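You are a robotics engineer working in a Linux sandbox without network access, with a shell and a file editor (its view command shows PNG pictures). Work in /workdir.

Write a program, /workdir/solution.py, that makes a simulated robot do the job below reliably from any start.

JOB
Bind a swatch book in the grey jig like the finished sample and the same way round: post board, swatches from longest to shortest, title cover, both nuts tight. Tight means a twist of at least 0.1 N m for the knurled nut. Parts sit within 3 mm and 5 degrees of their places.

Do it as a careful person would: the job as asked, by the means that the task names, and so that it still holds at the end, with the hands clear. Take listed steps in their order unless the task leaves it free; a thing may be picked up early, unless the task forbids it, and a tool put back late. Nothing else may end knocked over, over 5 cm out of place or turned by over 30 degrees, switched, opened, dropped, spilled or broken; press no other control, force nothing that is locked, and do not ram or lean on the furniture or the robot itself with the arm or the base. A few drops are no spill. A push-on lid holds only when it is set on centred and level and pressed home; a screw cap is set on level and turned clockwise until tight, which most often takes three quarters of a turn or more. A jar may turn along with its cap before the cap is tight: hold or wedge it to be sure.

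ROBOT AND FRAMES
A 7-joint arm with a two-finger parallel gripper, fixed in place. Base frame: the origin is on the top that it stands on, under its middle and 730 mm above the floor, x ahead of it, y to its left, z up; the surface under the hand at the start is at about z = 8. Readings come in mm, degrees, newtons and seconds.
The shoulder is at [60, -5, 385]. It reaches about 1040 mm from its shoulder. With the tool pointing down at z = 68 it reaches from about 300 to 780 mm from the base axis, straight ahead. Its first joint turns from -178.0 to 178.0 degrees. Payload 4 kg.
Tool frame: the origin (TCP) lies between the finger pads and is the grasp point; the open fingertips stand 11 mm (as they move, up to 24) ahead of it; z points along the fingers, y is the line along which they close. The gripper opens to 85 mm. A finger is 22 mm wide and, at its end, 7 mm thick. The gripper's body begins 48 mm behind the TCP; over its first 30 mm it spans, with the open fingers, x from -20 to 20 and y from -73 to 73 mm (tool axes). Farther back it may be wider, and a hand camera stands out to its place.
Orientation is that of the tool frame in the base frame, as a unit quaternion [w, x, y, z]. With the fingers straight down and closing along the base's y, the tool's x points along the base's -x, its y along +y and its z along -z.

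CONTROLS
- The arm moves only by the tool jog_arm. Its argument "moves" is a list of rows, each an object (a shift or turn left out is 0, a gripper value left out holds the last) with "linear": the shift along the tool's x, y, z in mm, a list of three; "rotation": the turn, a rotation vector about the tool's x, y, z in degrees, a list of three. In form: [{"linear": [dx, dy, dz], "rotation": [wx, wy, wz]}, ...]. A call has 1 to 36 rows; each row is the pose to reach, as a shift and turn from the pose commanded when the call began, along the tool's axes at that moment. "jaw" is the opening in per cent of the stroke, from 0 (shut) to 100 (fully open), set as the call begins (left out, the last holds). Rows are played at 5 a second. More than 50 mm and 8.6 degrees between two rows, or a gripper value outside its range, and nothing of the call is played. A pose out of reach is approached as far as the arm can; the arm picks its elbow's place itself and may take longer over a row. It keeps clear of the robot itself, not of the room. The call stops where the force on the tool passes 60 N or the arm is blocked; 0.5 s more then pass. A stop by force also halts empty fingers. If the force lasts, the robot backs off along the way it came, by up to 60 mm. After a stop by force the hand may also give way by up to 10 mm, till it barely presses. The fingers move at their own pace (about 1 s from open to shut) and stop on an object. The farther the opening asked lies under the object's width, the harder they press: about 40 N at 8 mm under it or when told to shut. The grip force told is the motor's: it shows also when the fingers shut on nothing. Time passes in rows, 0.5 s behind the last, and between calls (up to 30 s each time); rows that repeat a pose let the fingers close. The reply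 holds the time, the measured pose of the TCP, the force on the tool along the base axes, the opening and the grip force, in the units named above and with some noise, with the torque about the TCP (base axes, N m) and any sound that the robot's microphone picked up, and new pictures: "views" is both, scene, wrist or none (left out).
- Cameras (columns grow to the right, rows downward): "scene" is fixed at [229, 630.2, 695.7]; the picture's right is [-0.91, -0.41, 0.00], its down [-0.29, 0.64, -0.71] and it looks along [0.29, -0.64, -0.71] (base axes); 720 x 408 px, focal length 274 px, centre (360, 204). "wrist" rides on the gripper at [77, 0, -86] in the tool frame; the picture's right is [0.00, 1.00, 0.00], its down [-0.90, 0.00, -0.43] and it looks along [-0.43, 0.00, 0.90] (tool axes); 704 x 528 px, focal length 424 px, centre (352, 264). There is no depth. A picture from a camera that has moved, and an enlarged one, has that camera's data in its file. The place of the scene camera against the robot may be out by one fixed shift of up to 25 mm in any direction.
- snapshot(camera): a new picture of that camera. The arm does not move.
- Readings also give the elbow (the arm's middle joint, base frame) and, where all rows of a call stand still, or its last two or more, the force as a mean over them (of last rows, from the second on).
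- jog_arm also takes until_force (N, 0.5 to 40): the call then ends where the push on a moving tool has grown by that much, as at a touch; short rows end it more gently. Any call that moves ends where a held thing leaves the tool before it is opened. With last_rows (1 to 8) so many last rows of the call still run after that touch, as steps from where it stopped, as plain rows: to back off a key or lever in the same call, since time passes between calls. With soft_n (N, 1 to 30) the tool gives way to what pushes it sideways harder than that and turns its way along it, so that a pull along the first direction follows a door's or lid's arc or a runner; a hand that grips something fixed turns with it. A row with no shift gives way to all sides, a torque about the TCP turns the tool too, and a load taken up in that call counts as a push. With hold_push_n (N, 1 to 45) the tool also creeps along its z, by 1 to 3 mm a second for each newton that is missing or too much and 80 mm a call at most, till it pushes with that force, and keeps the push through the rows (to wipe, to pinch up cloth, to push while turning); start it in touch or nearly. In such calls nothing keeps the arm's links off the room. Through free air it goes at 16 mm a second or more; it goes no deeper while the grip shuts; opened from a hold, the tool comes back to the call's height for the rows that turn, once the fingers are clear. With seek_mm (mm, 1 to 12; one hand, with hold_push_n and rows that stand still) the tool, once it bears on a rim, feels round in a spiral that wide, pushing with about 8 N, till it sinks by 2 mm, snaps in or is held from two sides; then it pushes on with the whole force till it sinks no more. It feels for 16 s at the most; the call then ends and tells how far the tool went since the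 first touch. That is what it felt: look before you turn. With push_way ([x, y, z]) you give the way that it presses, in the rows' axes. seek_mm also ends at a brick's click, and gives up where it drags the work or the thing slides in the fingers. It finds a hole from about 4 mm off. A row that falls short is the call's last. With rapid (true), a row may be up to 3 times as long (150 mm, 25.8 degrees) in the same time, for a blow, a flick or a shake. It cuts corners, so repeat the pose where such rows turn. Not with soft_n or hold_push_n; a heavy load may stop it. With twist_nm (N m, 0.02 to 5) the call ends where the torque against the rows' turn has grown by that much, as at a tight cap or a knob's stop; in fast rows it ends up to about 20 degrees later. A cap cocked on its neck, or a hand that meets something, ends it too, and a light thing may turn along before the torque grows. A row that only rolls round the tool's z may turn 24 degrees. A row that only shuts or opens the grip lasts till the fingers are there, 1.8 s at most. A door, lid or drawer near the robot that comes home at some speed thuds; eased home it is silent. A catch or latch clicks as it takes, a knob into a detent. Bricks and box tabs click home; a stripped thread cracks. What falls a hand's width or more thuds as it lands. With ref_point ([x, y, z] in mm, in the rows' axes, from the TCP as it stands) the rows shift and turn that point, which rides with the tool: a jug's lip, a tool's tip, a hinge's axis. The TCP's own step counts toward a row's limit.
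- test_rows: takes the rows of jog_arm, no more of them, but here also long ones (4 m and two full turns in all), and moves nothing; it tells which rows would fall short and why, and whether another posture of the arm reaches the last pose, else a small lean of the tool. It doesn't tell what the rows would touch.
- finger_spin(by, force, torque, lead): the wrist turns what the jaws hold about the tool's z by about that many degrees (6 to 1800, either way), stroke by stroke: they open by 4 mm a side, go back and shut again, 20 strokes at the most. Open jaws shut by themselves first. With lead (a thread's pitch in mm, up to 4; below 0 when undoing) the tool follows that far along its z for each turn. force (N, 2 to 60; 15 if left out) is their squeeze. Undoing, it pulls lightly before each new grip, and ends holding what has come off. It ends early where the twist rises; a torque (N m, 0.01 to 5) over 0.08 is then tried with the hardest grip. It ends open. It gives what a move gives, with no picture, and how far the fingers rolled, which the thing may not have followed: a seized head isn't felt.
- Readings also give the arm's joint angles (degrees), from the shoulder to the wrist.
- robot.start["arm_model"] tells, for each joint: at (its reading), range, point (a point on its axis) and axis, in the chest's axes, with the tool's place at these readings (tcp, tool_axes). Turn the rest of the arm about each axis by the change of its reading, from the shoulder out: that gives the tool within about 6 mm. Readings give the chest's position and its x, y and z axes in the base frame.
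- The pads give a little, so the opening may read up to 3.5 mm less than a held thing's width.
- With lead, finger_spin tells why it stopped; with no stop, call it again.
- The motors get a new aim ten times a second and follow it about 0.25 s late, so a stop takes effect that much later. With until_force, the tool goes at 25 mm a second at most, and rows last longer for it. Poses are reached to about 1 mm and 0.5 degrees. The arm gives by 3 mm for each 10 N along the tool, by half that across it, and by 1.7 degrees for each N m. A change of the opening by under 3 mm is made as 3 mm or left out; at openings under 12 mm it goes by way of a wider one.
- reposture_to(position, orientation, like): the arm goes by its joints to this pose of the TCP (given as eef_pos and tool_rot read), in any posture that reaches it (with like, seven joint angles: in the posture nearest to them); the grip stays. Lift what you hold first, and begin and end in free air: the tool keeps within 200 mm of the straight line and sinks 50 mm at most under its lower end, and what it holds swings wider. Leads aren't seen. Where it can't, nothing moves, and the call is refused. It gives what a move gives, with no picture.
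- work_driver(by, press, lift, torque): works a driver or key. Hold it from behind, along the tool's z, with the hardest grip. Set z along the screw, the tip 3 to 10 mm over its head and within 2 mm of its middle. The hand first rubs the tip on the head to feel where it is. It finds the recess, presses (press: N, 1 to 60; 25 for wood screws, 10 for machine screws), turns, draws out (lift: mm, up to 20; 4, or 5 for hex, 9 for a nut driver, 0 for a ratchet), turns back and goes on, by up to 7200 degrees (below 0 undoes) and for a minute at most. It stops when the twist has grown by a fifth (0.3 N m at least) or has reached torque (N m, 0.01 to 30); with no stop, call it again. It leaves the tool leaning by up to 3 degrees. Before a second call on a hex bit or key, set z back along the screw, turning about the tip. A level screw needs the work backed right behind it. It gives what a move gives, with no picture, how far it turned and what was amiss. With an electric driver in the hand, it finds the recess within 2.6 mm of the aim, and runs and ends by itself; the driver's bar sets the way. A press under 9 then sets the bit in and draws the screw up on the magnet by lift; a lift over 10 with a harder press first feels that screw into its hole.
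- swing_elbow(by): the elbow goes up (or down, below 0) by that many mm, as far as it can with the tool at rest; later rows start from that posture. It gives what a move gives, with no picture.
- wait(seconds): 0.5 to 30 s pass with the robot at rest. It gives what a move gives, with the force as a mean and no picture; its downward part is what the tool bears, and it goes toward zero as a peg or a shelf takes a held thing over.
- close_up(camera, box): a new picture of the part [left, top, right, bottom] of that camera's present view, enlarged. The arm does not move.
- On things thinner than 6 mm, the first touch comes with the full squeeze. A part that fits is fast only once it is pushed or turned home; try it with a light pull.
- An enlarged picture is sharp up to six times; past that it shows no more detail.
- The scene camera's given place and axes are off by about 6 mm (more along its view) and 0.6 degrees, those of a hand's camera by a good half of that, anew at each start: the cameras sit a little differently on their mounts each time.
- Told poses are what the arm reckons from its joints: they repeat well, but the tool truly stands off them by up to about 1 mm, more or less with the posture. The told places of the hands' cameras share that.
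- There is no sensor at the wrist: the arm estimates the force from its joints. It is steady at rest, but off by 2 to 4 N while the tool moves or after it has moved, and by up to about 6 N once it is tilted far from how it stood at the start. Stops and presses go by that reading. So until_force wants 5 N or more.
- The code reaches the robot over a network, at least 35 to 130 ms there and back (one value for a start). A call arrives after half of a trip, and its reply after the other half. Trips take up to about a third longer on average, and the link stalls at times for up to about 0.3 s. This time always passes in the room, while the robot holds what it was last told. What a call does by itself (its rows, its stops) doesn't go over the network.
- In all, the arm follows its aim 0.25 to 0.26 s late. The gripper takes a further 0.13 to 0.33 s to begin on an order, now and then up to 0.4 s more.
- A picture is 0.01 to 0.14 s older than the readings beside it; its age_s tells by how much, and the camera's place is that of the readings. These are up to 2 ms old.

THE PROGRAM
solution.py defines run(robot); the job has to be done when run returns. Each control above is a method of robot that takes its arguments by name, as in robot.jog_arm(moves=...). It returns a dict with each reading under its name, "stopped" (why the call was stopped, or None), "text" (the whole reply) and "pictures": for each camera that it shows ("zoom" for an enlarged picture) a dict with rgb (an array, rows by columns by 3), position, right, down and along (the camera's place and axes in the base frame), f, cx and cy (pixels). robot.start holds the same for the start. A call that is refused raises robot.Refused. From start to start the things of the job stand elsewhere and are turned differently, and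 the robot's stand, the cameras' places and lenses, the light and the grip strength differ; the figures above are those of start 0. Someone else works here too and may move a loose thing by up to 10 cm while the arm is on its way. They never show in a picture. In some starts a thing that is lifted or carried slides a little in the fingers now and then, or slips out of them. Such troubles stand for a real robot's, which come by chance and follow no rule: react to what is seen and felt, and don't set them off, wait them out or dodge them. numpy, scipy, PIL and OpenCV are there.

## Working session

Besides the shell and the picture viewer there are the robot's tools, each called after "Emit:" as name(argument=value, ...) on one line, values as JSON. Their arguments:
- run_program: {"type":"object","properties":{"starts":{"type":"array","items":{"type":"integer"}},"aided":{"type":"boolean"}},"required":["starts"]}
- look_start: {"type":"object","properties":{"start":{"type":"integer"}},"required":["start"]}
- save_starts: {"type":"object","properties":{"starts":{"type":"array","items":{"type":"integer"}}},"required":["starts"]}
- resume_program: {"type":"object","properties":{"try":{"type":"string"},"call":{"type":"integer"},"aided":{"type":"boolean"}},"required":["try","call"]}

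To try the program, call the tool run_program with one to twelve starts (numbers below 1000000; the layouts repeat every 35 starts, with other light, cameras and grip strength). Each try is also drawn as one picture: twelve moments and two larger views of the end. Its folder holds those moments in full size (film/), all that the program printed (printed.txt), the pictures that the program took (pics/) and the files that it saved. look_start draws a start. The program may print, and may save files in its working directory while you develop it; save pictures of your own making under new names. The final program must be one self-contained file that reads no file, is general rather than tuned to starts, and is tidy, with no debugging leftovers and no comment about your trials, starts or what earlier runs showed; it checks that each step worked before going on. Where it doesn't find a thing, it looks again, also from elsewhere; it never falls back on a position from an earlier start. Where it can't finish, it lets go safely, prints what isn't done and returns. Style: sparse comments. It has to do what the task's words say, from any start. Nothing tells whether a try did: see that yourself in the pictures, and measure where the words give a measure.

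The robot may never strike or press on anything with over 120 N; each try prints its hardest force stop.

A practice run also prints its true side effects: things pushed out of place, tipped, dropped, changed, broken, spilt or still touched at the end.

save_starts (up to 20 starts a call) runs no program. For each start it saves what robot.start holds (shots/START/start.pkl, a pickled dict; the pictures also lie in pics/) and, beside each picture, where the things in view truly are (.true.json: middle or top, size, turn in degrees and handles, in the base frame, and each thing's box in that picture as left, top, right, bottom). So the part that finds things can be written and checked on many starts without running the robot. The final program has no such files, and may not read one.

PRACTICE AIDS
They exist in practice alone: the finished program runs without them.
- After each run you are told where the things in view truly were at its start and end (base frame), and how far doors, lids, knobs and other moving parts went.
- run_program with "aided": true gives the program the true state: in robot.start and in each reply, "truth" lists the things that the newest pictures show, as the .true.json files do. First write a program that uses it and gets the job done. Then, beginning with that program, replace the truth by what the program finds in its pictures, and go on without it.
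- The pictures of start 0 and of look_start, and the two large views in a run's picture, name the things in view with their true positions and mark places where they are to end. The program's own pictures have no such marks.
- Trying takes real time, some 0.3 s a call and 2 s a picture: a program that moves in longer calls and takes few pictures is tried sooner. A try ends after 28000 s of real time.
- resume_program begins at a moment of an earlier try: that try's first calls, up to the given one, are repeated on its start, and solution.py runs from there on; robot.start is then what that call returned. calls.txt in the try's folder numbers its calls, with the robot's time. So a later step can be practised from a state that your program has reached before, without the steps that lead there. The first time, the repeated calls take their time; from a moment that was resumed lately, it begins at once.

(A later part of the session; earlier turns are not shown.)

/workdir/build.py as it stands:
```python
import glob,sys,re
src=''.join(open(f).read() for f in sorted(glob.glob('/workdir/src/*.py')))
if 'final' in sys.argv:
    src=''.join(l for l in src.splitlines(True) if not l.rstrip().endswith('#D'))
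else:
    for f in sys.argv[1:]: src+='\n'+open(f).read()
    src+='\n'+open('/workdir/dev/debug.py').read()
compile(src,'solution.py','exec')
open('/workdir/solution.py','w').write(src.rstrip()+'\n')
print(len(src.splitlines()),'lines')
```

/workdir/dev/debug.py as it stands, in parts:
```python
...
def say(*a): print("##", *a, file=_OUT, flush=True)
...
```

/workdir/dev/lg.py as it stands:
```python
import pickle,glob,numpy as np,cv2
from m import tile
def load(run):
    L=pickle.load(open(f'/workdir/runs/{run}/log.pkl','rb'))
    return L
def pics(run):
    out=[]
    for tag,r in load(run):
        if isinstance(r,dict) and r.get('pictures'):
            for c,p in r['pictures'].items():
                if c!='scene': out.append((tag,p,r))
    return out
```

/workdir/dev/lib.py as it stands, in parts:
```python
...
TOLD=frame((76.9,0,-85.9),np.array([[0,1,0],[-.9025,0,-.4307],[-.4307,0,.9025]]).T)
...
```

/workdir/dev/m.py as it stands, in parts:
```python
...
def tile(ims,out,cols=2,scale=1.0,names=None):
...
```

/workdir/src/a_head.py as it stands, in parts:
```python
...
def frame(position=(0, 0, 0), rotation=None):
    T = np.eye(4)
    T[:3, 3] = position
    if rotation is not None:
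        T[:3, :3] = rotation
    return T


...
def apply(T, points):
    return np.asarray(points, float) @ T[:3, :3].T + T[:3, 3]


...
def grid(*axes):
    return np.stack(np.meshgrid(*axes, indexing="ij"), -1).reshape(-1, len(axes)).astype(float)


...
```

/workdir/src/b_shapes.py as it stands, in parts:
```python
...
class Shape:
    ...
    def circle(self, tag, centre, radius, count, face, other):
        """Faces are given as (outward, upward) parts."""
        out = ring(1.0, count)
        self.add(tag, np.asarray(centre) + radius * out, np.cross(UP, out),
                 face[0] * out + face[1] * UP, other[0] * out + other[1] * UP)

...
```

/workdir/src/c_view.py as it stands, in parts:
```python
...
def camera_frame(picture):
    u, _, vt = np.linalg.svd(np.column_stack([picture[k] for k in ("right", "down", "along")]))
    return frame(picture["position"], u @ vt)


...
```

View /workdir/runs/009_start10/film.png

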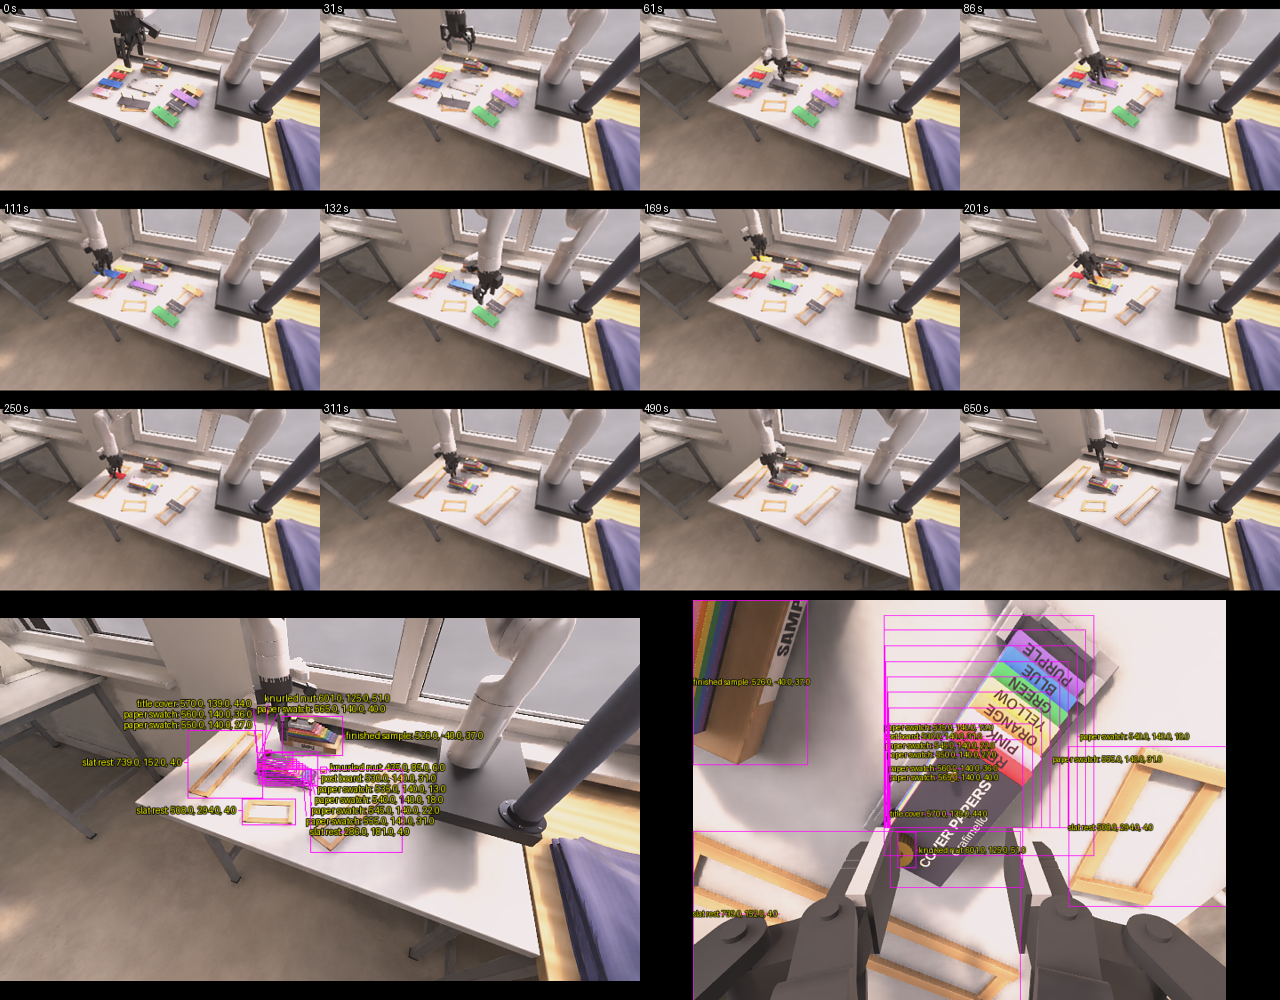

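```bash
cd /workdir/runs/009_start10; sed -n '553,690p' log.txt | grep -v "TRUTH.*\(swatch\|cover\|board\|rest\|sample\|sash\)" | cut -c1-330
```

```text
133 jog_arm {'moves': 1} t 294.1 [569.3, 140.2, 140.9] F [-1.7, -0.6, -0.2] M [-0.16, -0.1, -0.15] w 85.2 0.1 q [4, 49, -19, 88, 20, 47, -31] 
134 jog_arm {'moves': 6, 'jaw': 70.4, 'views': 'wrist'} t 295.8 [493.7, 204.3, 140.1] F [0.4, -1.3, 1.1] M [0.25, -0.05, -0.06] w 60.5 0.0 q [14, 44, -18, 99, 19, 40, -41] 
    nut [495.2  204.5    0.39] 0.66 0.92 0.94 0.94
## nut [495.2  204.5    0.39]
135 jog_arm {'moves': 6, 'jaw': 46.9, 'views': 'wrist'} t 297.7 [494.8, 205.0, 57.0] F [-1.2, -0.9, -0.6] M [-0.03, -0.22, -0.07] w 40.5 0.1 q [16, 53, -14, 99, 24, 30, -45] 
## nut [495.94 204.41   1.29] 0.8946342106708414 0.937878726159825
136 jog_arm {'moves': 1, 'jaw': 37.6} t 299.0 [495.2, 204.9, 42.2] F [-0.9, -0.8, 0.1] M [-0.12, -0.08, -0.01] w 32.5 0.1 q [17, 55, -13, 99, 24, 28, -46] 
137 jog_arm {'moves': 5, 'until_force': 6.0} t 300.5 [495.6, 204.5, 26.7] F [-1.0, -1.0, 0.4] M [-0.01, -0.29, 0.12] w 32.5 0.1 q [17, 57, -13, 99, 24, 27, -46] 
## touch False
138 jog_arm {'moves': 5, 'jaw': 16.4} t 302.5 [495.7, 204.6, 26.8] F [-1.2, -0.9, 0.6] M [-0.01, -0.32, 0.12] w 19.2 17.1 q [17, 57, -13, 99, 24, 27, -46] 
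139 jog_arm {'moves': 9, 'views': 'wrist'} t 304.8 [495.3, 204.6, 106.9] F [-1.1, -0.5, -0.9] M [-0.1, -0.15, -0.14] w 19.2 16.6 q [15, 48, -16, 99, 21, 36, -43] 
      TRUTH ('knurled nut', (20.0, 19.0, 11.0)) ([495.0, 205.0, 86.0], 1.0, 0, [80.0, 91.0])
## held [-0.21 -0.08 26.26] 0.9234318849113252 0.900625698706683 40 32
140 jog_arm {'moves': 6} t 306.7 [600.5, 125.5, 105.6] F [-1.1, 0.8, -0.7] M [-0.25, -0.15, -0.01] w 19.2 17.0 q [2, 55, -19, 82, 22, 47, -29] 
141 jog_arm {'moves': 4, 'views': 'wrist'} t 308.0 [600.5, 125.6, 85.9] F [-1.1, -1.9, 0.2] M [0.12, -0.25, 0.06] w 19.2 17.1 q [3, 57, -18, 83, 22, 44, -30] 
      TRUTH ('knurled nut', (20.0, 19.0, 11.0)) ([600.0, 126.0, 65.0], 1.0, 0, [59.0, 70.0])
      TRUTH ('knurled nut', (20.0, 19.0, 11.0)) ([435.0, 85.0, 6.0], 93.0, 0, [0.0, 11.0])
142 jog_arm {'moves': 10, 'until_force': 6.0} t 310.6 [600.6, 125.2, 77.8] F [-1.0, -0.5, 1.0] M [-0.12, -0.31, -0.02] w 19.2 17.0 q [3, 57, -18, 83, 22, 44, -30] stopped in row 10: the force on the tool changed by as much as was asked; the commanded pose now lies on the row's line, as far along as the tool got
      TEXT stopped in row 10: the force on the tool changed by as much as was asked; the commanded pose now lies on the row's line, as far along as the tool got
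## touch True
143 jog_arm {'moves': 4, 'views': 'wrist'} t 311.9 [600.6, 125.2, 77.8] F [-1.0, -0.3, 0.9] M [-0.11, -0.3, -0.02] w 19.2 17.0 q [3, 57, -18, 83, 22, 44, -30] 
      TRUTH ('knurled nut', (20.0, 19.0, 11.0)) ([601.0, 125.0, 57.0], 1.0, 0, [51.0, 62.0])
144 finger_spin {'by': 1800, 'force': 15, 'torque': 0.2, 'lead': 1.0} t 375.1 [600.5, 124.5, 74.9] F [-0.2, -1.0, -0.1] M [0.04, -0.01, -0.04] w 29.2 0.0 q [35, 61, 40, 85, -47, 51, -160] 
      TEXT fingers rolled: 900.0 | strokes: 6
145 jog_arm {'moves': 4, 'views': 'wrist'} t 376.5 [600.5, 124.5, 74.9] F [-0.1, -0.8, -0.1] M [0.01, -0.01, -0.04] w 29.2 0.0 q [35, 61, 40, 85, -47, 51, -160] 
      TRUTH ('knurled nut', (20.0, 19.0, 11.0)) ([601.0, 125.0, 54.0], -180.0, 0, [49.0, 60.0])
      TRUTH ('knurled nut', (20.0, 19.0, 11.0)) ([435.0, 85.0, 6.0], 93.0, 0, [0.0, 11.0])
146 finger_spin {'by': 1800, 'force': 15, 'torque': 0.2, 'lead': 1.0} t 448.2 [601.0, 124.7, 73.0] F [-0.4, -0.7, 0.7] M [-0.05, -0.12, 0.0] w 29.2 0.2 q [36, 63, 43, 84, -48, 53, -160] 
      TEXT fingers rolled: 900.0 | strokes: 6
147 jog_arm {'moves': 4, 'views': 'wrist'} t 449.6 [601.0, 124.7, 73.0] F [-0.4, -0.7, 0.7] M [-0.05, -0.12, 0.0] w 29.2 0.1 q [36, 63, 43, 84, -48, 53, -160] 
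      TRUTH ('knurled nut', (20.0, 19.0, 11.0)) ([601.0, 125.0, 52.0], -1.0, 0, [46.0, 57.0])
148 finger_spin {'by': 1800, 'force': 15, 'torque': 0.2, 'lead': 1.0} t 489.9 [600.5, 124.6, 72.1] F [-1.1, 0.5, -0.3] M [-0.13, -0.23, -0.15] w 30.0 0.0 q [30, 59, 30, 84, -36, 47, -110] the twist at the wrist rose to the torque asked for
      TEXT fingers rolled: 322.0 | strokes: 4 | stopped: the twist at the wrist rose to the torque asked for
149 jog_arm {'moves': 4, 'views': 'wrist'} t 491.2 [600.5, 124.6, 72.1] F [-1.0, 0.5, -0.4] M [-0.14, -0.23, -0.16] w 30.0 0.1 q [30, 59, 30, 84, -36, 47, -110] 
      TRUTH ('knurled nut', (20.0, 19.0, 11.0)) ([601.0, 125.0, 51.0], -1.0, 0, [45.0, 56.0])
      TRUTH ('knurled nut', (20.0, 19.0, 11.0)) ([435.0, 85.0, 6.0], 93.0, 0, [0.0, 11.0])
150 jog_arm {'moves': 4, 'jaw': 46.9} t 493.1 [600.5, 124.5, 72.1] F [-1.1, 0.4, -0.4] M [-0.12, -0.23, -0.15] w 40.0 0.0 q [30, 59, 30, 84, -36, 47, -110] 
151 jog_arm {'moves': 5, 'views': 'wrist'} t 494.6 [600.5, 124.2, 142.4] F [-0.5, 0.2, -1.1] M [-0.09, -0.22, -0.04] w 40.0 0.0 q [31, 53, 33, 83, -32, 54, -113] 
152 jog_arm {'moves': 1} t 495.4 [600.5, 124.1, 142.2] F [-0.6, 0.1, -1.1] M [-0.09, -0.22, -0.04] w 40.0 0.0 q [31, 53, 33, 83, -32, 54, -113] 
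153 jog_arm {'moves': 21, 'jaw': 70.4, 'views': 'wrist'} t 500.2 [434.7, 85.3, 140.5] F [-1.4, 0.0, 0.8] M [-0.13, -0.2, -0.11] w 60.0 0.1 q [12, 35, -1, 118, 1, 27, -14] 
    nut [434.83  85.31   0.27] 0.71 0.93 0.94 0.94
## nut [434.83  85.31   0.27]
154 jog_arm {'moves': 6, 'jaw': 46.9, 'views': 'wrist'} t 502.1 [435.0, 84.9, 57.3] F [-2.5, -1.5, 0.1] M [0.07, -0.36, 0.06] w 40.0 0.0 q [12, 47, -1, 119, 1, 14, -13] 
## nut [435.72  85.33   1.01] 0.9388127590382739 0.937624421189813
155 jog_arm {'moves': 1, 'jaw': 37.6} t 503.4 [436.0, 85.2, 42.3] F [-1.4, -1.3, 0.6] M [-0.07, -0.18, -0.06] w 32.0 0.0 q [12, 49, 0, 118, 1, 12, -13] 
156 jog_arm {'moves': 5, 'until_force': 6.0} t 504.7 [435.5, 85.1, 38.2] F [-2.4, -0.7, 1.1] M [-0.05, -0.32, -0.01] w 32.0 0.1 q [12, 50, -1, 118, 1, 12, -13] stopped in row 4: the force on the tool changed by as much as was asked; the commanded pose now lies on the row's line, as far along as the tool got
      TEXT stopped in row 4: the force on the tool changed by as much as was asked; the commanded pose now lies on the row's line, as far along as the tool got
## touch True
157 jog_arm {'moves': 5, 'jaw': 16.4} t 506.7 [435.4, 85.1, 38.2] F [-0.3, -0.8, 0.0] M [0.04, -0.21, 0.01] w 14.0 0.0 q [12, 50, 0, 118, 1, 12, -13] 
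158 jog_arm {'moves': 9, 'views': 'wrist'} t 509.1 [435.6, 85.3, 118.4] F [-1.2, -2.4, -0.4] M [0.31, -0.22, -0.1] w 14.0 0.0 q [12, 38, -1, 118, 1, 24, -13] 
## held [-0.26  0.65 26.91] 0.05551664155664975 0.05560743710135713 25 32
159 jog_arm {'moves': 5} t 510.7 [539.4, 124.7, 106.1] F [-0.8, -0.5, -0.3] M [-0.24, -0.17, -0.09] w 14.0 0.1 q [14, 48, 0, 96, 0, 36, -14] 
160 jog_arm {'moves': 4, 'views': 'wrist'} t 512.1 [539.3, 124.8, 86.2] F [-2.5, -0.8, 0.2] M [0.0, -0.55, 0.1] w 14.0 0.1 q [14, 50, 0, 97, 0, 34, -14] 
161 jog_arm {'moves': 10, 'until_force': 6.0} t 514.7 [539.4, 124.7, 71.8] F [-0.4, -0.6, 0.5] M [-0.03, -0.11, 0.09] w 14.0 0.0 q [14, 51, 0, 97, 0, 32, -14] 
## touch False
162 jog_arm {'moves': 4, 'views': 'wrist'} t 516.0 [539.2, 124.7, 71.8] F [-0.5, -0.6, 0.5] M [-0.04, -0.12, 0.09] w 14.0 0.0 q [14, 51, 0, 97, 0, 32, -14] 
163 finger_spin {'by': 1800, 'force': 15, 'torque': 0.2, 'lead': 1.0} t 573.5 [539.1, 124.2, 72.8] F [-2.2, 0.3, 0.6] M [-0.08, -0.34, -0.08] w 12.8 0.1 q [24, 52, 16, 97, -23, 35, -59] it turns too hard, or the strokes slip, at about 0.12 N m
      TEXT fingers rolled: 384.0 | strokes: 7 | stopped: it turns too hard, or the strokes slip, at about 0.12 N m
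164 jog_arm {'moves': 4, 'views': 'wrist'} t 574.8 [539.1, 124.2, 72.8] F [-2.1, 0.3, 0.7] M [-0.08, -0.34, -0.08] w 12.8 0.1 q [24, 52, 16, 97, -23, 35, -59] 
165 finger_spin {'by': 1800, 'force': 15, 'torque': 0.2, 'lead': 1.0} t 637.4 [540.2, 124.4, 78.1] F [-1.8, -1.4, -0.7] M [0.07, -0.32, -0.06] w 12.8 0.1 q [36, 55, 36, 97, -46, 44, -122] 
      TEXT fingers rolled: 662.0 | strokes: 6
166 jog_arm {'moves': 4, 'views': 'wrist'} t 638.7 [540.2, 124.4, 78.1] F [-1.8, -1.5, -0.7] M [0.09, -0.31, -0.05] w 12.8 0.1 q [36, 55, 36, 97, -46, 44, -122] 
167 finger_spin {'by': 1800, 'force': 15, 'torque': 0.2, 'lead': 1.0} t 641.1 [540.2, 124.4, 78.1] F [-2.1, -1.4, -0.3] M [0.16, -0.37, -0.08] w 0.0 22.9 q [36, 55, 36, 97, -46, 44, -122] the jaws are shut, and hold nothing
      TEXT fingers rolled: 0.0 | strokes: 0 | stopped: the jaws are shut, and hold nothing
168 jog_arm {'moves': 4, 'views': 'wrist'} t 642.5 [540.2, 124.4, 78.1] F [-2.0, -1.4, -0.3] M [0.16, -0.36, -0.09] w 0.0 23.1 q [36, 55, 36, 97, -46, 44, -122] 
169 finger_spin {'by': 1800, 'force': 15, 'torque': 0.2, 'lead': 1.0} t 644.6 [540.2, 124.4, 78.1] F [-2.0, -1.4, -0.3] M [0.15, -0.36, -0.09] w 0.0 23.4 q [36, 55, 36, 97, -46, 44, -122] the jaws are shut, and hold nothing
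      TEXT fingers rolled: 0.0 | strokes: 0 | stopped: the jaws are shut, and hold nothing
170 jog_arm {'moves': 4, 'views': 'wrist'} t 646.0 [540.2, 124.4, 78.1] F [-2.0, -1.3, -0.2] M [0.15, -0.34, -0.09] w 0.0 24.0 q [36, 55, 36, 97, -46, 44, -122] 
171 jog_arm {'moves': 6, 'jaw': 46.9} t 648.6 [540.2, 124.4, 78.1] F [-2.6, -1.4, -0.7] M [0.13, -0.41, -0.08] w 40.0 0.1 q [36, 55, 36, 97, -46, 44, -122] 
172 jog_arm {'moves': 5, 'views': 'wrist'} t 650.1 [539.8, 124.0, 147.9] F [-2.0, 0.0, -0.8] M [-0.14, -0.25, -0.13] w 40.0 0.1 q [38, 49, 41, 96, -40, 51, -126] 
## real 955
```

```bash
cd /workdir/runs/009_start10; sed -n '157,236p' log.txt | grep -v "TRUTH\|plate " | cut -c1-250; sed -n '373,415p' log.txt | grep -v "TRUTH\|plate " | cut -c1-250
```

```text
## grip [-31. -15.  38. 180.   0.  20.]
9 jog_arm {'moves': 19, 'views': 'wrist'} t 47.8 [530.8, 267.3, 195.3] F [-1.1, -0.5, 0.0] M [-0.13, -0.14, 0.08] w 85.2 0.1 q [16, 46, -24, 82, 20, 56, -17] 
## board close [558.94 286.81   8.29   0.28  -0.04   7.82]
10 jog_arm {'moves': 6, 'jaw': 35.2, 'views': 'wrist'} t 49.7 [530.0, 267.0, 96.0] F [-1.1, -0.3, -0.7] M [-0.23, -0.14, -0.08] w 30.5 0.0 q [18, 54, -20, 86, 23, 44, -19] 
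## board closer [559.38 286.71   8.11   0.21   0.03   7.83] 0.9321516729932924 0.9242131519317627
11 jog_arm {'moves': 1} t 50.5 [530.8, 267.3, 85.4] F [-0.8, 0.3, 1.2] M [-0.23, -0.13, 0.04] w 30.5 0.0 q [18, 56, -20, 86, 24, 43, -20] 
12 jog_arm {'moves': 10, 'until_force': 6.0} t 53.1 [530.4, 267.4, 45.3] F [-1.4, -0.4, -0.1] M [-0.03, -0.16, 0.08] w 30.5 0.0 q [19, 60, -18, 86, 25, 39, -21] 
## touch False
13 jog_arm {'moves': 6, 'jaw': 0.0} t 55.6 [530.2, 267.5, 46.4] F [-2.4, -1.1, 0.0] M [-0.12, -0.27, 0.05] w 5.5 27.4 q [19, 60, -18, 86, 25, 39, -21] 
14 jog_arm {'moves': 9, 'views': 'wrist'} t 58.0 [530.9, 267.8, 125.8] F [-0.5, 0.2, 0.1] M [-0.14, -0.17, -0.05] w 5.5 27.1 q [17, 52, -21, 85, 22, 47, -19] 
## held [-31.24 -15.08  38.4  179.92  -0.06  20.14] 0.9708856662987789 0.918546478161637
15 jog_arm {'moves': 12, 'views': 'wrist'} t 61.0 [538.4, 125.2, 62.3] F [-0.2, -0.5, 0.2] M [-0.08, -0.04, 0.06] w 5.5 26.8 q [4, 54, -17, 96, 25, 34, -15] 
## held [-31.23 -15.07  38.32 179.91  -0.02  20.1 ] 0.8938232940850239 0.9252781465415555
## jig [530.68 140.36  -0.22   0.02  -0.1   -0.2 ] 0.8660038395594525 0.756875320945097
16 jog_arm {'moves': 3} t 62.2 [539.3, 125.2, 55.8] F [-1.2, 0.9, 0.0] M [-0.27, -0.14, -0.08] w 5.5 26.6 q [4, 55, -16, 96, 25, 33, -16] 
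17 jog_arm {'moves': 9, 'until_force': 6.0} t 64.7 [539.3, 125.2, 48.2] F [-2.2, -0.8, 1.9] M [-0.16, -0.29, 0.14] w 5.5 27.7 q [5, 56, -16, 96, 26, 32, -16] stopped in row 9: the force on the tool changed by as much as was asked; the commanded pose 
      TEXT stopped in row 9: the force on the tool changed by as much as was asked; the commanded pose now lies on the row's line, as far along as the tool got
## touch True
18 jog_arm {'moves': 4, 'views': 'wrist'} t 66.1 [539.4, 125.2, 48.3] F [-1.6, -0.5, 0.8] M [-0.14, -0.25, 0.12] w 5.5 26.8 q [5, 56, -16, 96, 26, 32, -16] 
## down [-0.07  0.46  2.59  0.37 -1.05  0.27]
19 jog_arm {'moves': 5, 'jaw': 35.2} t 68.3 [539.4, 125.2, 48.3] F [-1.0, -0.1, 0.7] M [-0.15, -0.21, 0.14] w 30.0 0.1 q [5, 56, -16, 96, 26, 32, -16] 
20 jog_arm {'moves': 5, 'jaw': 100.0, 'views': 'wrist'} t 69.9 [539.2, 124.9, 118.1] F [-0.7, -0.5, -0.9] M [0.01, -0.05, -0.15] w 85.2 0.1 q [3, 48, -19, 96, 23, 40, -14] 
## placed [-0.58  0.03  0.57  0.1   0.03  0.19] 0.9366485198514651 0.9275704916034425
## purple swatch grip [-30.16   0.    19.59 180.    14.     0.  ]
21 jog_arm {'moves': 1} t 70.7 [539.4, 125.2, 135.4] F [-0.7, -0.7, -0.7] M [-0.07, -0.04, -0.14] w 85.2 0.1 q [2, 46, -20, 95, 22, 42, -13] 
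22 jog_arm {'moves': 10, 'jaw': 79.8, 'views': 'wrist'} t 73.3 [302.9, 126.5, 149.6] F [-1.0, 0.2, 0.0] M [-0.21, -0.18, -0.03] w 68.5 0.1 q [2, 33, -20, 128, 1, 30, -42] 
## close [303.89 129.15   8.41   0.06  -0.1  -20.79]
23 jog_arm {'moves': 6, 'views': 'wrist'} t 75.2 [280.9, 137.5, 52.4] F [-1.6, -0.4, -0.1] M [-0.14, -0.26, 0.02] w 68.5 0.0 q [11, 49, -13, 132, 3, 10, -45] 
## closer [303.75 128.83   8.18  -0.15   0.02 -20.8 ] 0.94138746466157 0.7333438028307522
24 jog_arm {'moves': 1} t 76.0 [278.8, 138.2, 42.6] F [0.1, 0.6, 0.9] M [-0.25, -0.14, 0.07] w 68.5 0.1 q [12, 51, -12, 132, 3, 8, -45] 
25 jog_arm {'moves': 6, 'until_force': 6.0} t 77.8 [275.7, 139.3, 27.8] F [-0.6, 0.1, 0.0] M [-0.18, -0.02, 0.07] w 68.5 0.0 q [13, 54, -12, 132, 3, 6, -44] 
## touch False
26 jog_arm {'moves': 5, 'jaw': 57.5} t 80.0 [275.5, 139.7, 27.8] F [-0.7, 0.1, 0.7] M [-0.12, -0.15, 0.14] w 54.0 16.2 q [13, 54, -12, 132, 3, 6, -44] 
27 jog_arm {'moves': 9, 'views': 'wrist'} t 82.3 [275.3, 139.2, 107.7] F [-0.8, 0.7, -0.2] M [-0.33, -0.13, -0.2] w 54.0 17.3 q [10, 39, -16, 133, 1, 20, -44] 
## held [ -30.74   -0.16   19.85 -179.84   13.81    0.16] 0.9188953954988802 0.6748087046777501
28 jog_arm {'moves': 13, 'views': 'wrist'} t 85.6 [509.3, 185.4, 106.7] F [-0.1, -0.7, 0.2] M [-0.26, -0.01, -0.05] w 54.0 17.5 q [10, 55, -17, 82, 10, 57, -28] 
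## held [ -30.7    -0.17   19.89 -179.84   13.79    0.19] 0.9198588535032222 0.6935038247748333
## book [-0.22 -0.09 -0.33  0.03  0.01  0.02] 0.9176073941461582 0.8609952972738782 39
29 jog_arm {'moves': 8, 'views': 'wrist'} t 87.8 [539.2, 139.7, 80.2] F [-0.1, 0.0, 0.1] M [-0.25, -0.02, 0.13] w 54.0 17.0 q [5, 59, -16, 79, 12, 57, -23] 
## held [ -30.65   -0.19   19.91 -179.82   13.79    0.17] off [-0.16 -0.03  0.01  0.19  0.08 -0.18] 0.9285806519254832 0.7177299423252835
30 jog_arm {'moves': 2} t 88.8 [539.2, 139.7, 80.2] F [-0.1, 0.0, 0.0] M [-0.24, -0.03, 0.13] w 54.0 17.1 q [5, 59, -16, 79, 12, 57, -23] 
31 jog_arm {'moves': 26, 'until_force': 6.0} t 94.6 [539.3, 140.1, 31.5] F [0.0, -0.5, 2.1] M [-0.26, -0.05, -0.04] w 54.0 16.5 q [6, 64, -16, 78, 13, 53, -24] 
## touch False
32 jog_arm {'moves': 4, 'views': 'wrist'} t 96.0 [539.3, 140.1, 31.5] F [0.0, -0.5, 2.2] M [-0.27, -0.05, -0.05] w 54.0 17.3 q [6, 64, -16, 78, 13, 53, -24] 
## down [ 0.18  0.1   0.61  0.15  0.04 -0.16]
33 jog_arm {'moves': 4, 'jaw': 77.5} t 97.8 [538.8, 140.3, 30.0] F [-0.8, 0.0, -0.6] M [-0.12, -0.09, 0.06] w 65.5 0.1 q [6, 64, -16, 78, 13, 53, -24] 
34 jog_arm {'moves': 6, 'jaw': 100.0, 'views': 'wrist'} t 99.6 [546.8, 140.2, 108.8] F [-0.4, 0.3, -0.1] M [-0.34, -0.28, -0.05] w 85.2 0.1 q [5, 57, -17, 77, 11, 61, -23] 
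## placed [-0.02  0.2   0.47 -0.06  0.1   0.01] 0.9310833829821963
## orange swatch grip [ -6.24   0.    19.14 180.    26.     0.  ]
77 jog_arm {'moves': 1} t 185.6 [547.0, 140.0, 135.0] F [-0.2, -0.5, 1.0] M [-0.07, 0.05, -0.04] w 85.2 0.1 q [6, 46, -16, 95, 18, 39, -30] 
78 jog_arm {'moves': 10, 'jaw': 79.8, 'views': 'wrist'} t 188.2 [299.6, 38.7, 138.0] F [-0.4, 0.0, -1.0] M [-0.08, 0.03, -0.01] w 68.5 0.0 q [-16, 41, -20, 121, 4, 44, -26] 
## close [255.56  57.2    8.7    0.16  -0.05 -20.8 ]
79 jog_arm {'moves': 6, 'views': 'wrist'} t 190.2 [259.4, 55.7, 50.7] F [-0.6, -0.2, -0.8] M [-0.07, -0.06, 0.02] w 68.5 0.1 q [-10, 54, -15, 128, 7, 23, -29] 
## closer [255.67  57.58   8.09  -0.07   0.06 -20.8 ] 0.9841363519348956 0.93975788880797
80 jog_arm {'moves': 1} t 191.0 [255.0, 57.8, 40.7] F [-0.1, 0.3, -0.2] M [-0.23, 0.01, 0.08] w 68.5 0.0 q [-9, 56, -14, 129, 7, 21, -29] 
81 jog_arm {'moves': 6, 'until_force': 6.0} t 192.7 [249.6, 59.6, 27.4] F [0.1, -0.4, -0.1] M [-0.12, -0.21, 0.06] w 68.5 0.0 q [-8, 58, -14, 129, 7, 18, -29] 
## touch False
82 jog_arm {'moves': 5, 'jaw': 57.5} t 194.9 [249.6, 59.7, 27.5] F [0.1, -0.3, 0.1] M [-0.14, -0.23, 0.05] w 54.0 16.6 q [-8, 58, -14, 129, 7, 18, -29] 
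83 jog_arm {'moves': 9, 'views': 'wrist'} t 197.2 [249.3, 60.2, 107.3] F [-1.5, -0.6, -0.6] M [-0.06, -0.31, -0.22] w 54.0 16.4 q [-12, 44, -19, 131, 5, 30, -30] 
## held [ -6.09  -0.01  19.44 179.85  26.03   0.02] 0.9521079300676735 0.8221369035103742
84 jog_arm {'moves': 16, 'views': 'wrist'} t 201.1 [533.3, 185.2, 106.5] F [-0.4, -1.5, -2.0] M [0.0, -0.06, -0.02] w 54.0 16.7 q [8, 67, -20, 60, 9, 80, -24] 
## held [ -6.04  -0.04  19.47 179.88  26.02   0.05] 0.8823742885805642 0.7394744543468251
## book [-1.29 -0.2  -0.43  0.04  0.06  0.34] 0.842860521018594 0.8377307357781745 38
85 jog_arm {'moves': 8, 'views': 'wrist'} t 203.3 [562.6, 140.4, 80.1] F [-0.5, 0.6, -1.4] M [-0.21, -0.11, -0.13] w 54.0 16.8 q [5, 71, -18, 54, 11, 82, -19] 
## held [ -6.06  -0.07  19.49 179.9   26.02   0.08] off [0.25 0.74 0.82 0.03 0.11 0.16] 0.9311731596594875 0.7982531645718742
86 jog_arm {'moves': 2} t 204.4 [562.5, 140.3, 80.0] F [-0.6, 0.6, -1.5] M [-0.21, -0.12, -0.13] w 54.0 16.9 q [5, 71, -18, 54, 11, 82, -19] 
87 jog_arm {'moves': 17, 'until_force': 6.0} t 208.6 [562.9, 140.3, 50.5] F [0.1, 0.5, -0.6] M [-0.27, -0.18, -0.11] w 54.0 17.5 q [6, 74, -18, 53, 11, 80, -19] stopped in row 17: the force on the tool changed by as much as was asked; the commanded p
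      TEXT stopped in row 17: the force on the tool changed by as much as was asked; the commanded pose now lies on the row's line, as far along as the tool got
## touch True
88 jog_arm {'moves': 4, 'views': 'wrist'} t 210.0 [562.9, 140.4, 50.5] F [-0.2, 0.5, -1.0] M [-0.27, -0.17, -0.11] w 54.0 16.7 q [6, 74, -18, 53, 11, 80, -19] 
## down [-0.94  0.38  1.91  0.1   0.04  0.55]
89 jog_arm {'moves': 4, 'jaw': 77.5} t 211.8 [562.9, 140.4, 50.4] F [-0.3, 0.5, -0.6] M [-0.27, -0.18, -0.12] w 66.5 0.1 q [6, 74, -18, 53, 11, 80, -19] 
90 jog_arm {'moves': 6, 'jaw': 100.0, 'views': 'wrist'} t 213.6 [575.8, 140.0, 127.4] F [-1.1, -0.4, -1.2] M [-0.21, -0.23, -0.1] w 85.2 0.0 q [6, 69, -18, 50, 10, 89, -18] 
## placed [-0.92  0.34  0.5   1.31  0.47  0.54] 0.8545225118908635
```

```bash
cd /workdir; cat > dev/exp2.py <<'E'
def run(robot):
    def peek(tag):
        r=robot.jog_arm(moves=[{}]*3,views='wrist')
        say(tag,[(t['centre'],t['yaw'],t['foot_top_z']) for t in r['truth'] if 'nut' in t['name'] or 'board' in t['name']],r['ft_torque'],r['tool_rot'])
    peek('start')
    for tq in (0.12,0.16,0.25,0.4,0.7,1.5,3):
        r=robot.finger_spin(by=120,force=15 if tq<1 else 60,torque=tq,lead=1.0); peek(tq)
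E
python3 build.py dev/exp2.py
```

```text
928 lines
```

Emit:
resume_program(try="009_start10", call=149, aided=true)

```text
start 10: the program ran to its end; ended at 607 s after 15 calls; force stops 0; side effects: none; picture: runs/010_start10/film.png
truly, at the start (base frame, mm): post board middle [520.0, 281.0, 31.0], turned -172.0 degrees; paper swatch middle [271.0, 141.0, 10.0], turned 159.0 degrees; paper swatch middle [736.0, 194.0, 10.0], turned -177.0 degrees; paper swatch middle [331.0, 298.0, 10.0], turned 159.0 degrees; paper swatch middle [745.0, 26.0, 10.0], turned -177.0 degrees; paper swatch middle [241.0, 63.0, 10.0], turned 159.0 degrees; paper swatch middle [732.0, 278.0, 10.0], turned -177.0 degrees; paper swatch middle [741.0, 110.0, 10.0], turned -177.0 degrees; title cover middle [301.0, 220.0, 10.0], turned 159.0 degrees; knurled nut middle [495.0, 204.0, 6.0], turned 2.0 degrees; knurled nut middle [435.0, 85.0, 6.0], turned 93.0 degrees; slat rest middle [508.0, 294.0, 4.0], turned -161.0 degrees; slat rest middle [286.0, 180.0, 4.0], turned 159.0 degrees; slat rest middle [739.0, 152.0, 4.0], turned -177.0 degrees; finished sample middle [526.0, -40.0, 37.0], turned -175.0 degrees
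truly, at the end (base frame, mm): post board middle [530.0, 140.0, 31.0], turned 180.0 degrees; paper swatch middle [534.0, 140.0, 13.0], turned -180.0 degrees; paper swatch middle [539.0, 140.0, 18.0], turned -180.0 degrees; paper swatch middle [544.0, 141.0, 22.0], turned -180.0 degrees; paper swatch middle [549.0, 141.0, 27.0], turned -180.0 degrees; paper swatch middle [554.0, 140.0, 31.0], turned -180.0 degrees; paper swatch middle [559.0, 140.0, 36.0], turned -180.0 degrees; paper swatch middle [564.0, 140.0, 40.0], turned 180.0 degrees; title cover middle [569.0, 140.0, 44.0], turned 180.0 degrees; knurled nut middle [601.0, 125.0, 51.0], turned -13.0 degrees; knurled nut middle [435.0, 85.0, 6.0], turned 93.0 degrees; slat rest middle [739.0, 152.0, 4.0], turned -177.0 degrees; finished sample middle [526.0, -40.0, 37.0], turned -175.0 degrees; slat rest middle [508.0, 294.0, 4.0], turned -161.0 degrees; slat rest middle [286.0, 181.0, 4.0], turned 159.0 degrees
truly, parts that move: second left window sash turns from 0 (shut) to 80 (open) degrees: 0 at the start, 0 to 0 on the way, 0 at the end
```

```bash
cd /workdir/runs; ls -d 01*; cat 010*/log.txt | grep -v TRUTH | cut -c1-260
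```

```text
010_start10
1 jog_arm {'moves': 3, 'views': 'wrist'} t 492.4 [600.6, 124.5, 72.2] F [-1.1, 0.5, -0.3] M [-0.14, -0.24, -0.16] w 30.0 0.0 q [30, 59, 30, 84, -36, 47, -110] 
## start [([530.0, 140.0, 31.0], -180.0, [8.0, 54.0]), ([601.0, 125.0, 51.0], -1.0, [45.0, 56.0]), ([435.0, 85.0, 6.0], 93.0, [0.0, 11.0])] [-0.14, -0.24, -0.16] [-0.002, -0.475, 0.88, -0.002]
2 finger_spin {'by': 120, 'force': 15, 'torque': 0.1, 'lead': 1.0} t 505.7 [600.6, 124.6, 72.1] F [-1.2, -0.2, 0.0] M [-0.07, -0.22, -0.01] w 30.5 0.0 q [32, 60, 34, 84, -40, 49, -124] the twist at the wrist rose to the torque asked for
      TEXT fingers rolled: 16.0 | strokes: 2 | stopped: the twist at the wrist rose to the torque asked for
3 jog_arm {'moves': 3, 'views': 'wrist'} t 506.8 [600.6, 124.6, 72.1] F [-1.4, -0.2, 0.0] M [-0.07, -0.24, -0.01] w 30.5 0.0 q [32, 60, 34, 84, -40, 49, -124] 
## 0.12 [([530.0, 140.0, 31.0], -180.0, [8.0, 54.0]), ([601.0, 125.0, 51.0], 4.0, [45.0, 56.0]), ([435.0, 85.0, 6.0], 93.0, [0.0, 11.0])] [-0.07, -0.24, -0.01] [-0.001, -0.342, 0.94, -0.002]
4 finger_spin {'by': 120, 'force': 15, 'torque': 0.2, 'lead': 1.0} t 518.8 [600.9, 124.3, 72.2] F [-0.4, -0.3, 0.9] M [-0.2, -0.01, -0.03] w 29.2 0.1 q [32, 60, 36, 84, -42, 49, -130] the twist at the wrist rose to the torque asked for
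      TEXT fingers rolled: 2.0 | strokes: 2 | stopped: the twist at the wrist rose to the torque asked for
5 jog_arm {'moves': 3, 'views': 'wrist'} t 519.9 [600.9, 124.3, 72.2] F [-0.4, -0.2, 0.9] M [-0.21, -0.01, -0.03] w 29.2 0.0 q [32, 60, 36, 84, -42, 49, -130] 
## 0.16 [([530.0, 140.0, 31.0], 180.0, [8.0, 54.0]), ([601.0, 125.0, 51.0], -4.0, [45.0, 56.0]), ([435.0, 85.0, 6.0], 93.0, [0.0, 11.0])] [-0.21, -0.01, -0.03] [-0.001, -0.278, 0.961, 0.0]
6 finger_spin {'by': 120, 'force': 15, 'torque': 0.2, 'lead': 1.0} t 532.0 [600.8, 124.3, 72.0] F [-2.2, -0.8, 0.6] M [0.01, -0.29, -0.03] w 29.2 0.1 q [33, 61, 38, 84, -44, 50, -139] the twist at the wrist rose to the torque asked for
      TEXT fingers rolled: 2.0 | strokes: 2 | stopped: the twist at the wrist rose to the torque asked for
7 jog_arm {'moves': 3, 'views': 'wrist'} t 533.1 [600.8, 124.3, 72.0] F [-2.2, -0.8, 0.6] M [0.0, -0.3, -0.03] w 29.2 0.2 q [33, 61, 38, 84, -44, 50, -139] 
## 0.25 [([530.0, 140.0, 31.0], 180.0, [8.0, 54.0]), ([601.0, 125.0, 51.0], -10.0, [45.0, 56.0]), ([435.0, 85.0, 6.0], 93.0, [0.0, 11.0])] [0.0, -0.3, -0.03] [-0.001, -0.191, 0.982, 0.0]
8 finger_spin {'by': 120, 'force': 15, 'torque': 0.4, 'lead': 1.0} t 551.9 [600.9, 124.6, 72.0] F [-0.8, -0.4, 0.1] M [-0.14, -0.26, 0.06] w 29.2 0.0 q [33, 61, 37, 84, -44, 50, -139] 
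      TEXT fingers rolled: 120.0 | strokes: 2
9 jog_arm {'moves': 3, 'views': 'wrist'} t 553.0 [600.9, 124.6, 72.0] F [-0.8, -0.3, 0.1] M [-0.16, -0.26, 0.07] w 29.2 0.0 q [33, 61, 37, 84, -44, 50, -139] 
## 0.4 [([530.0, 140.0, 31.0], 180.0, [8.0, 54.0]), ([601.0, 125.0, 51.0], -12.0, [45.0, 56.0]), ([435.0, 85.0, 6.0], 93.0, [0.0, 11.0])] [-0.16, -0.26, 0.07] [0.0, -0.192, 0.981, 0.0]
10 finger_spin {'by': 120, 'force': 15, 'torque': 0.7, 'lead': 1.0} t 569.6 [601.1, 124.9, 72.0] F [-0.7, -1.1, 0.3] M [0.04, -0.18, -0.01] w 29.2 0.0 q [33, 61, 37, 84, -44, 50, -140] 
      TEXT fingers rolled: 120.0 | strokes: 2
11 jog_arm {'moves': 3, 'views': 'wrist'} t 570.8 [601.1, 124.9, 72.0] F [-0.7, -1.1, 0.3] M [0.04, -0.17, -0.01] w 29.2 0.1 q [33, 61, 37, 84, -44, 50, -140] 
## 0.7 [([530.0, 140.0, 31.0], 180.0, [8.0, 54.0]), ([601.0, 125.0, 51.0], -12.0, [45.0, 56.0]), ([435.0, 85.0, 6.0], 93.0, [0.0, 11.0])] [0.04, -0.17, -0.01] [0.001, -0.188, 0.982, 0.001]
12 finger_spin {'by': 120, 'force': 60, 'torque': 1.5, 'lead': 1.0} t 588.0 [600.6, 125.4, 72.1] F [-0.5, -0.8, 0.6] M [-0.05, -0.09, 0.02] w 29.2 0.1 q [33, 61, 37, 85, -44, 49, -139] 
      TEXT fingers rolled: 120.0 | strokes: 2
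13 jog_arm {'moves': 3, 'views': 'wrist'} t 589.1 [600.7, 125.3, 72.1] F [-0.5, -0.9, 0.5] M [-0.03, -0.09, 0.02] w 29.2 0.1 q [33, 61, 37, 85, -44, 49, -139] 
## 1.5 [([530.0, 140.0, 31.0], 180.0, [8.0, 54.0]), ([601.0, 125.0, 51.0], -13.0, [45.0, 56.0]), ([435.0, 85.0, 6.0], 93.0, [0.0, 11.0])] [-0.03, -0.09, 0.02] [0.004, -0.187, 0.982, 0.001]
14 finger_spin {'by': 120, 'force': 60, 'torque': 3, 'lead': 1.0} t 606.3 [600.8, 125.4, 72.2] F [-1.8, -0.5, -1.3] M [0.16, -0.31, 0.01] w 29.2 0.0 q [33, 61, 37, 84, -44, 50, -140] 
      TEXT fingers rolled: 120.0 | strokes: 2
15 jog_arm {'moves': 3, 'views': 'wrist'} t 607.4 [600.8, 125.3, 72.1] F [-1.8, -0.5, -1.3] M [0.15, -0.31, 0.0] w 29.2 0.2 q [33, 61, 37, 84, -44, 50, -140] 
## 3 [([530.0, 140.0, 31.0], 180.0, [8.0, 54.0]), ([601.0, 125.0, 51.0], -13.0, [45.0, 56.0]), ([435.0, 85.0, 6.0], 93.0, [0.0, 11.0])] [0.15, -0.31, 0.0] [0.001, -0.187, 0.982, 0.0]
## real 958
```

```bash
cd /workdir; cat > dev/exp2.py <<'E'
def run(robot):
    def peek(tag,rows,**k):
        r=robot.jog_arm(moves=rows,views='wrist',**k); w,x,y,z=r['tool_rot']
        say(tag,[(t['yaw']) for t in r['truth'] if ('nut' in t['name'] and t['centre'][2]>20) or 'board' in t['name']],r['ft_torque'][2],round(np.degrees(2*np.arctan2(y,x)),1),r['width'],r['gripper_force'],r['stopped'])
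    roll=lambda a:[{'rotation':[0,0,a]}]*3
    peek('shut',[{}]*7,jaw=0)
    for k in range(4): peek('back',roll(-5))
    for k in range(14): peek('on',roll(3))
    peek('open',[{}]*6,jaw=36)
    peek('shut',[{}]*7,jaw=0)
    peek('back',[{'rotation':[0,0,-5*k]} for k in range(1,9)]+[{'rotation':[0,0,-40]}]*2)
    peek('on',[{'rotation':[0,0,2*k]} for k in range(1,36)],twist_nm=0.22)
    peek('still',[{}]*3)
    peek('open',[{}]*6,jaw=36)
E
python3 build.py dev/exp2.py
```

```text
935 lines
```

Emit:
resume_program(try="009_start10", call=149, aided=true)

```text
start 10: the program ran to its end; ended at 527 s after 25 calls; force stops 0; side effects: none; picture: runs/011_start10/film.png
truly, at the start (base frame, mm): post board middle [520.0, 281.0, 31.0], turned -172.0 degrees; paper swatch middle [271.0, 141.0, 10.0], turned 159.0 degrees; paper swatch middle [736.0, 194.0, 10.0], turned -177.0 degrees; paper swatch middle [331.0, 298.0, 10.0], turned 159.0 degrees; paper swatch middle [745.0, 26.0, 10.0], turned -177.0 degrees; paper swatch middle [241.0, 63.0, 10.0], turned 159.0 degrees; paper swatch middle [732.0, 278.0, 10.0], turned -177.0 degrees; paper swatch middle [741.0, 110.0, 10.0], turned -177.0 degrees; title cover middle [301.0, 220.0, 10.0], turned 159.0 degrees; knurled nut middle [495.0, 204.0, 6.0], turned 2.0 degrees; knurled nut middle [435.0, 85.0, 6.0], turned 93.0 degrees; slat rest middle [508.0, 294.0, 4.0], turned -161.0 degrees; slat rest middle [286.0, 180.0, 4.0], turned 159.0 degrees; slat rest middle [739.0, 152.0, 4.0], turned -177.0 degrees; finished sample middle [526.0, -40.0, 37.0], turned -175.0 degrees
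truly, at the end (base frame, mm): post board middle [530.0, 140.0, 31.0], turned -180.0 degrees; paper swatch middle [534.0, 140.0, 13.0], turned -180.0 degrees; paper swatch middle [539.0, 140.0, 18.0], turned -180.0 degrees; paper swatch middle [545.0, 140.0, 22.0], turned -180.0 degrees; paper swatch middle [549.0, 140.0, 27.0], turned -180.0 degrees; paper swatch middle [554.0, 140.0, 31.0], turned -180.0 degrees; paper swatch middle [559.0, 140.0, 36.0], turned -180.0 degrees; paper swatch middle [564.0, 140.0, 40.0], turned -180.0 degrees; title cover middle [570.0, 140.0, 44.0], turned -180.0 degrees; knurled nut middle [601.0, 125.0, 51.0], turned 0.0 degrees; knurled nut middle [435.0, 85.0, 6.0], turned 93.0 degrees; slat rest middle [739.0, 152.0, 4.0], turned -177.0 degrees; finished sample middle [526.0, -40.0, 37.0], turned -175.0 degrees; slat rest middle [508.0, 294.0, 4.0], turned -161.0 degrees; slat rest middle [286.0, 181.0, 4.0], turned 159.0 degrees
```

```bash
cd /workdir/runs; grep "##" 011*/log.txt | cut -c1-200
```

```text
## shut [-180.0, -1.0] -0.16 236.7 20.0 28.8 None
## back [-180.0, -1.0] -0.04 241.6 19.5 28.6 None
## back [-180.0, -1.0] 0.08 246.6 19.2 28.7 None
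## back [-180.0, -1.0] -0.15 251.6 18.8 28.7 None
## back [-180.0, 4.0] -0.18 256.8 19.2 29.4 None
## on [180.0, 2.0] 0.02 253.8 18.8 29.4 None
## on [180.0, 0.0] -0.02 251.0 19.2 28.5 None
## on [180.0, -2.0] 0.14 248.1 19.2 28.8 None
## on [180.0, -4.0] 0.06 245.1 19.2 28.7 None
## on [180.0, -6.0] 0.17 242.1 19.2 28.5 None
## on [180.0, -9.0] 0.05 239.1 19.2 28.7 None
## on [180.0, -9.0] 0.12 236.1 19.5 29.0 None
## on [180.0, -9.0] 0.17 233.0 19.5 28.6 None
## on [180.0, -9.0] 0.14 230.1 20.0 29.4 None
## on [180.0, -10.0] 0.27 226.9 20.0 28.8 None
## on [180.0, -10.0] 0.04 224.0 20.0 28.6 None
## on [180.0, -10.0] 0.06 221.0 20.0 28.8 None
## on [180.0, -10.0] 0.02 218.0 20.0 28.7 None
## on [180.0, -10.0] -0.05 214.8 19.5 28.9 None
## open [180.0, -10.0] -0.05 214.8 30.8 0.1 None
## shut [180.0, -10.0] -0.04 214.8 19.5 28.6 None
## back [-180.0, 0.0] -0.27 254.5 19.2 29.2 None
## on [-180.0, 0.0] -0.1 251.6 18.8 28.5 stopped in row 3: the torque grew by the amount asked; the commanded pose is now the measured one
## still [-180.0, 0.0] -0.05 251.7 18.8 28.7 None
## open [-180.0, 0.0] 0.0 251.7 30.5 0.0 None
## real 136
```

```bash
cd /workdir/dev; python3 - <<'E'
from lib import *
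ims=[]
for s in range(38):
    r=pickle.load(open(f'../shots/{s}/start.pkl','rb')); p=r['pictures']['scene']; q=r['tool_rot']
    T=frame(r['eef_pos'],Rotation.from_quat([*q[1:],q[0]]).as_matrix()); C=camera_frame(p)
    loc=apply(inv(C),apply(T,[(30,0,-70)]))[0]; u=loc[:2]/loc[2]*p['f']+(p['cx'],p['cy'])
    if 45<u[0]<p['rgb'].shape[1]-45 and 45<u[1]<360:
        h=int(130*p['f']/loc[2]); x,y=u.astype(int)
        if y-h<0 or x-h<0: continue
        im=cv2.resize(p['rgb'][y-h:y+h,x-h:x+h,::-1],(400,400),interpolation=cv2.INTER_CUBIC)
        B=apply(inv(C),apply(T@TOLD,grid([-22,22],[-22,22],[-25,0]))); U=(B[:,:2]/B[:,2:]*p['f']+(p['cx'],p['cy'])-(x-h,y-h))*200/h
        for a in U: cv2.circle(im,tuple(int(k) for k in a),2,(0,255,0),-1)
        ims.append((loc[2],im))
ims.sort(key=lambda a:a[0]); tile([i for _,i in ims[:8]],'/tmp/m.png',4)
E
```

```text
(no output)
```

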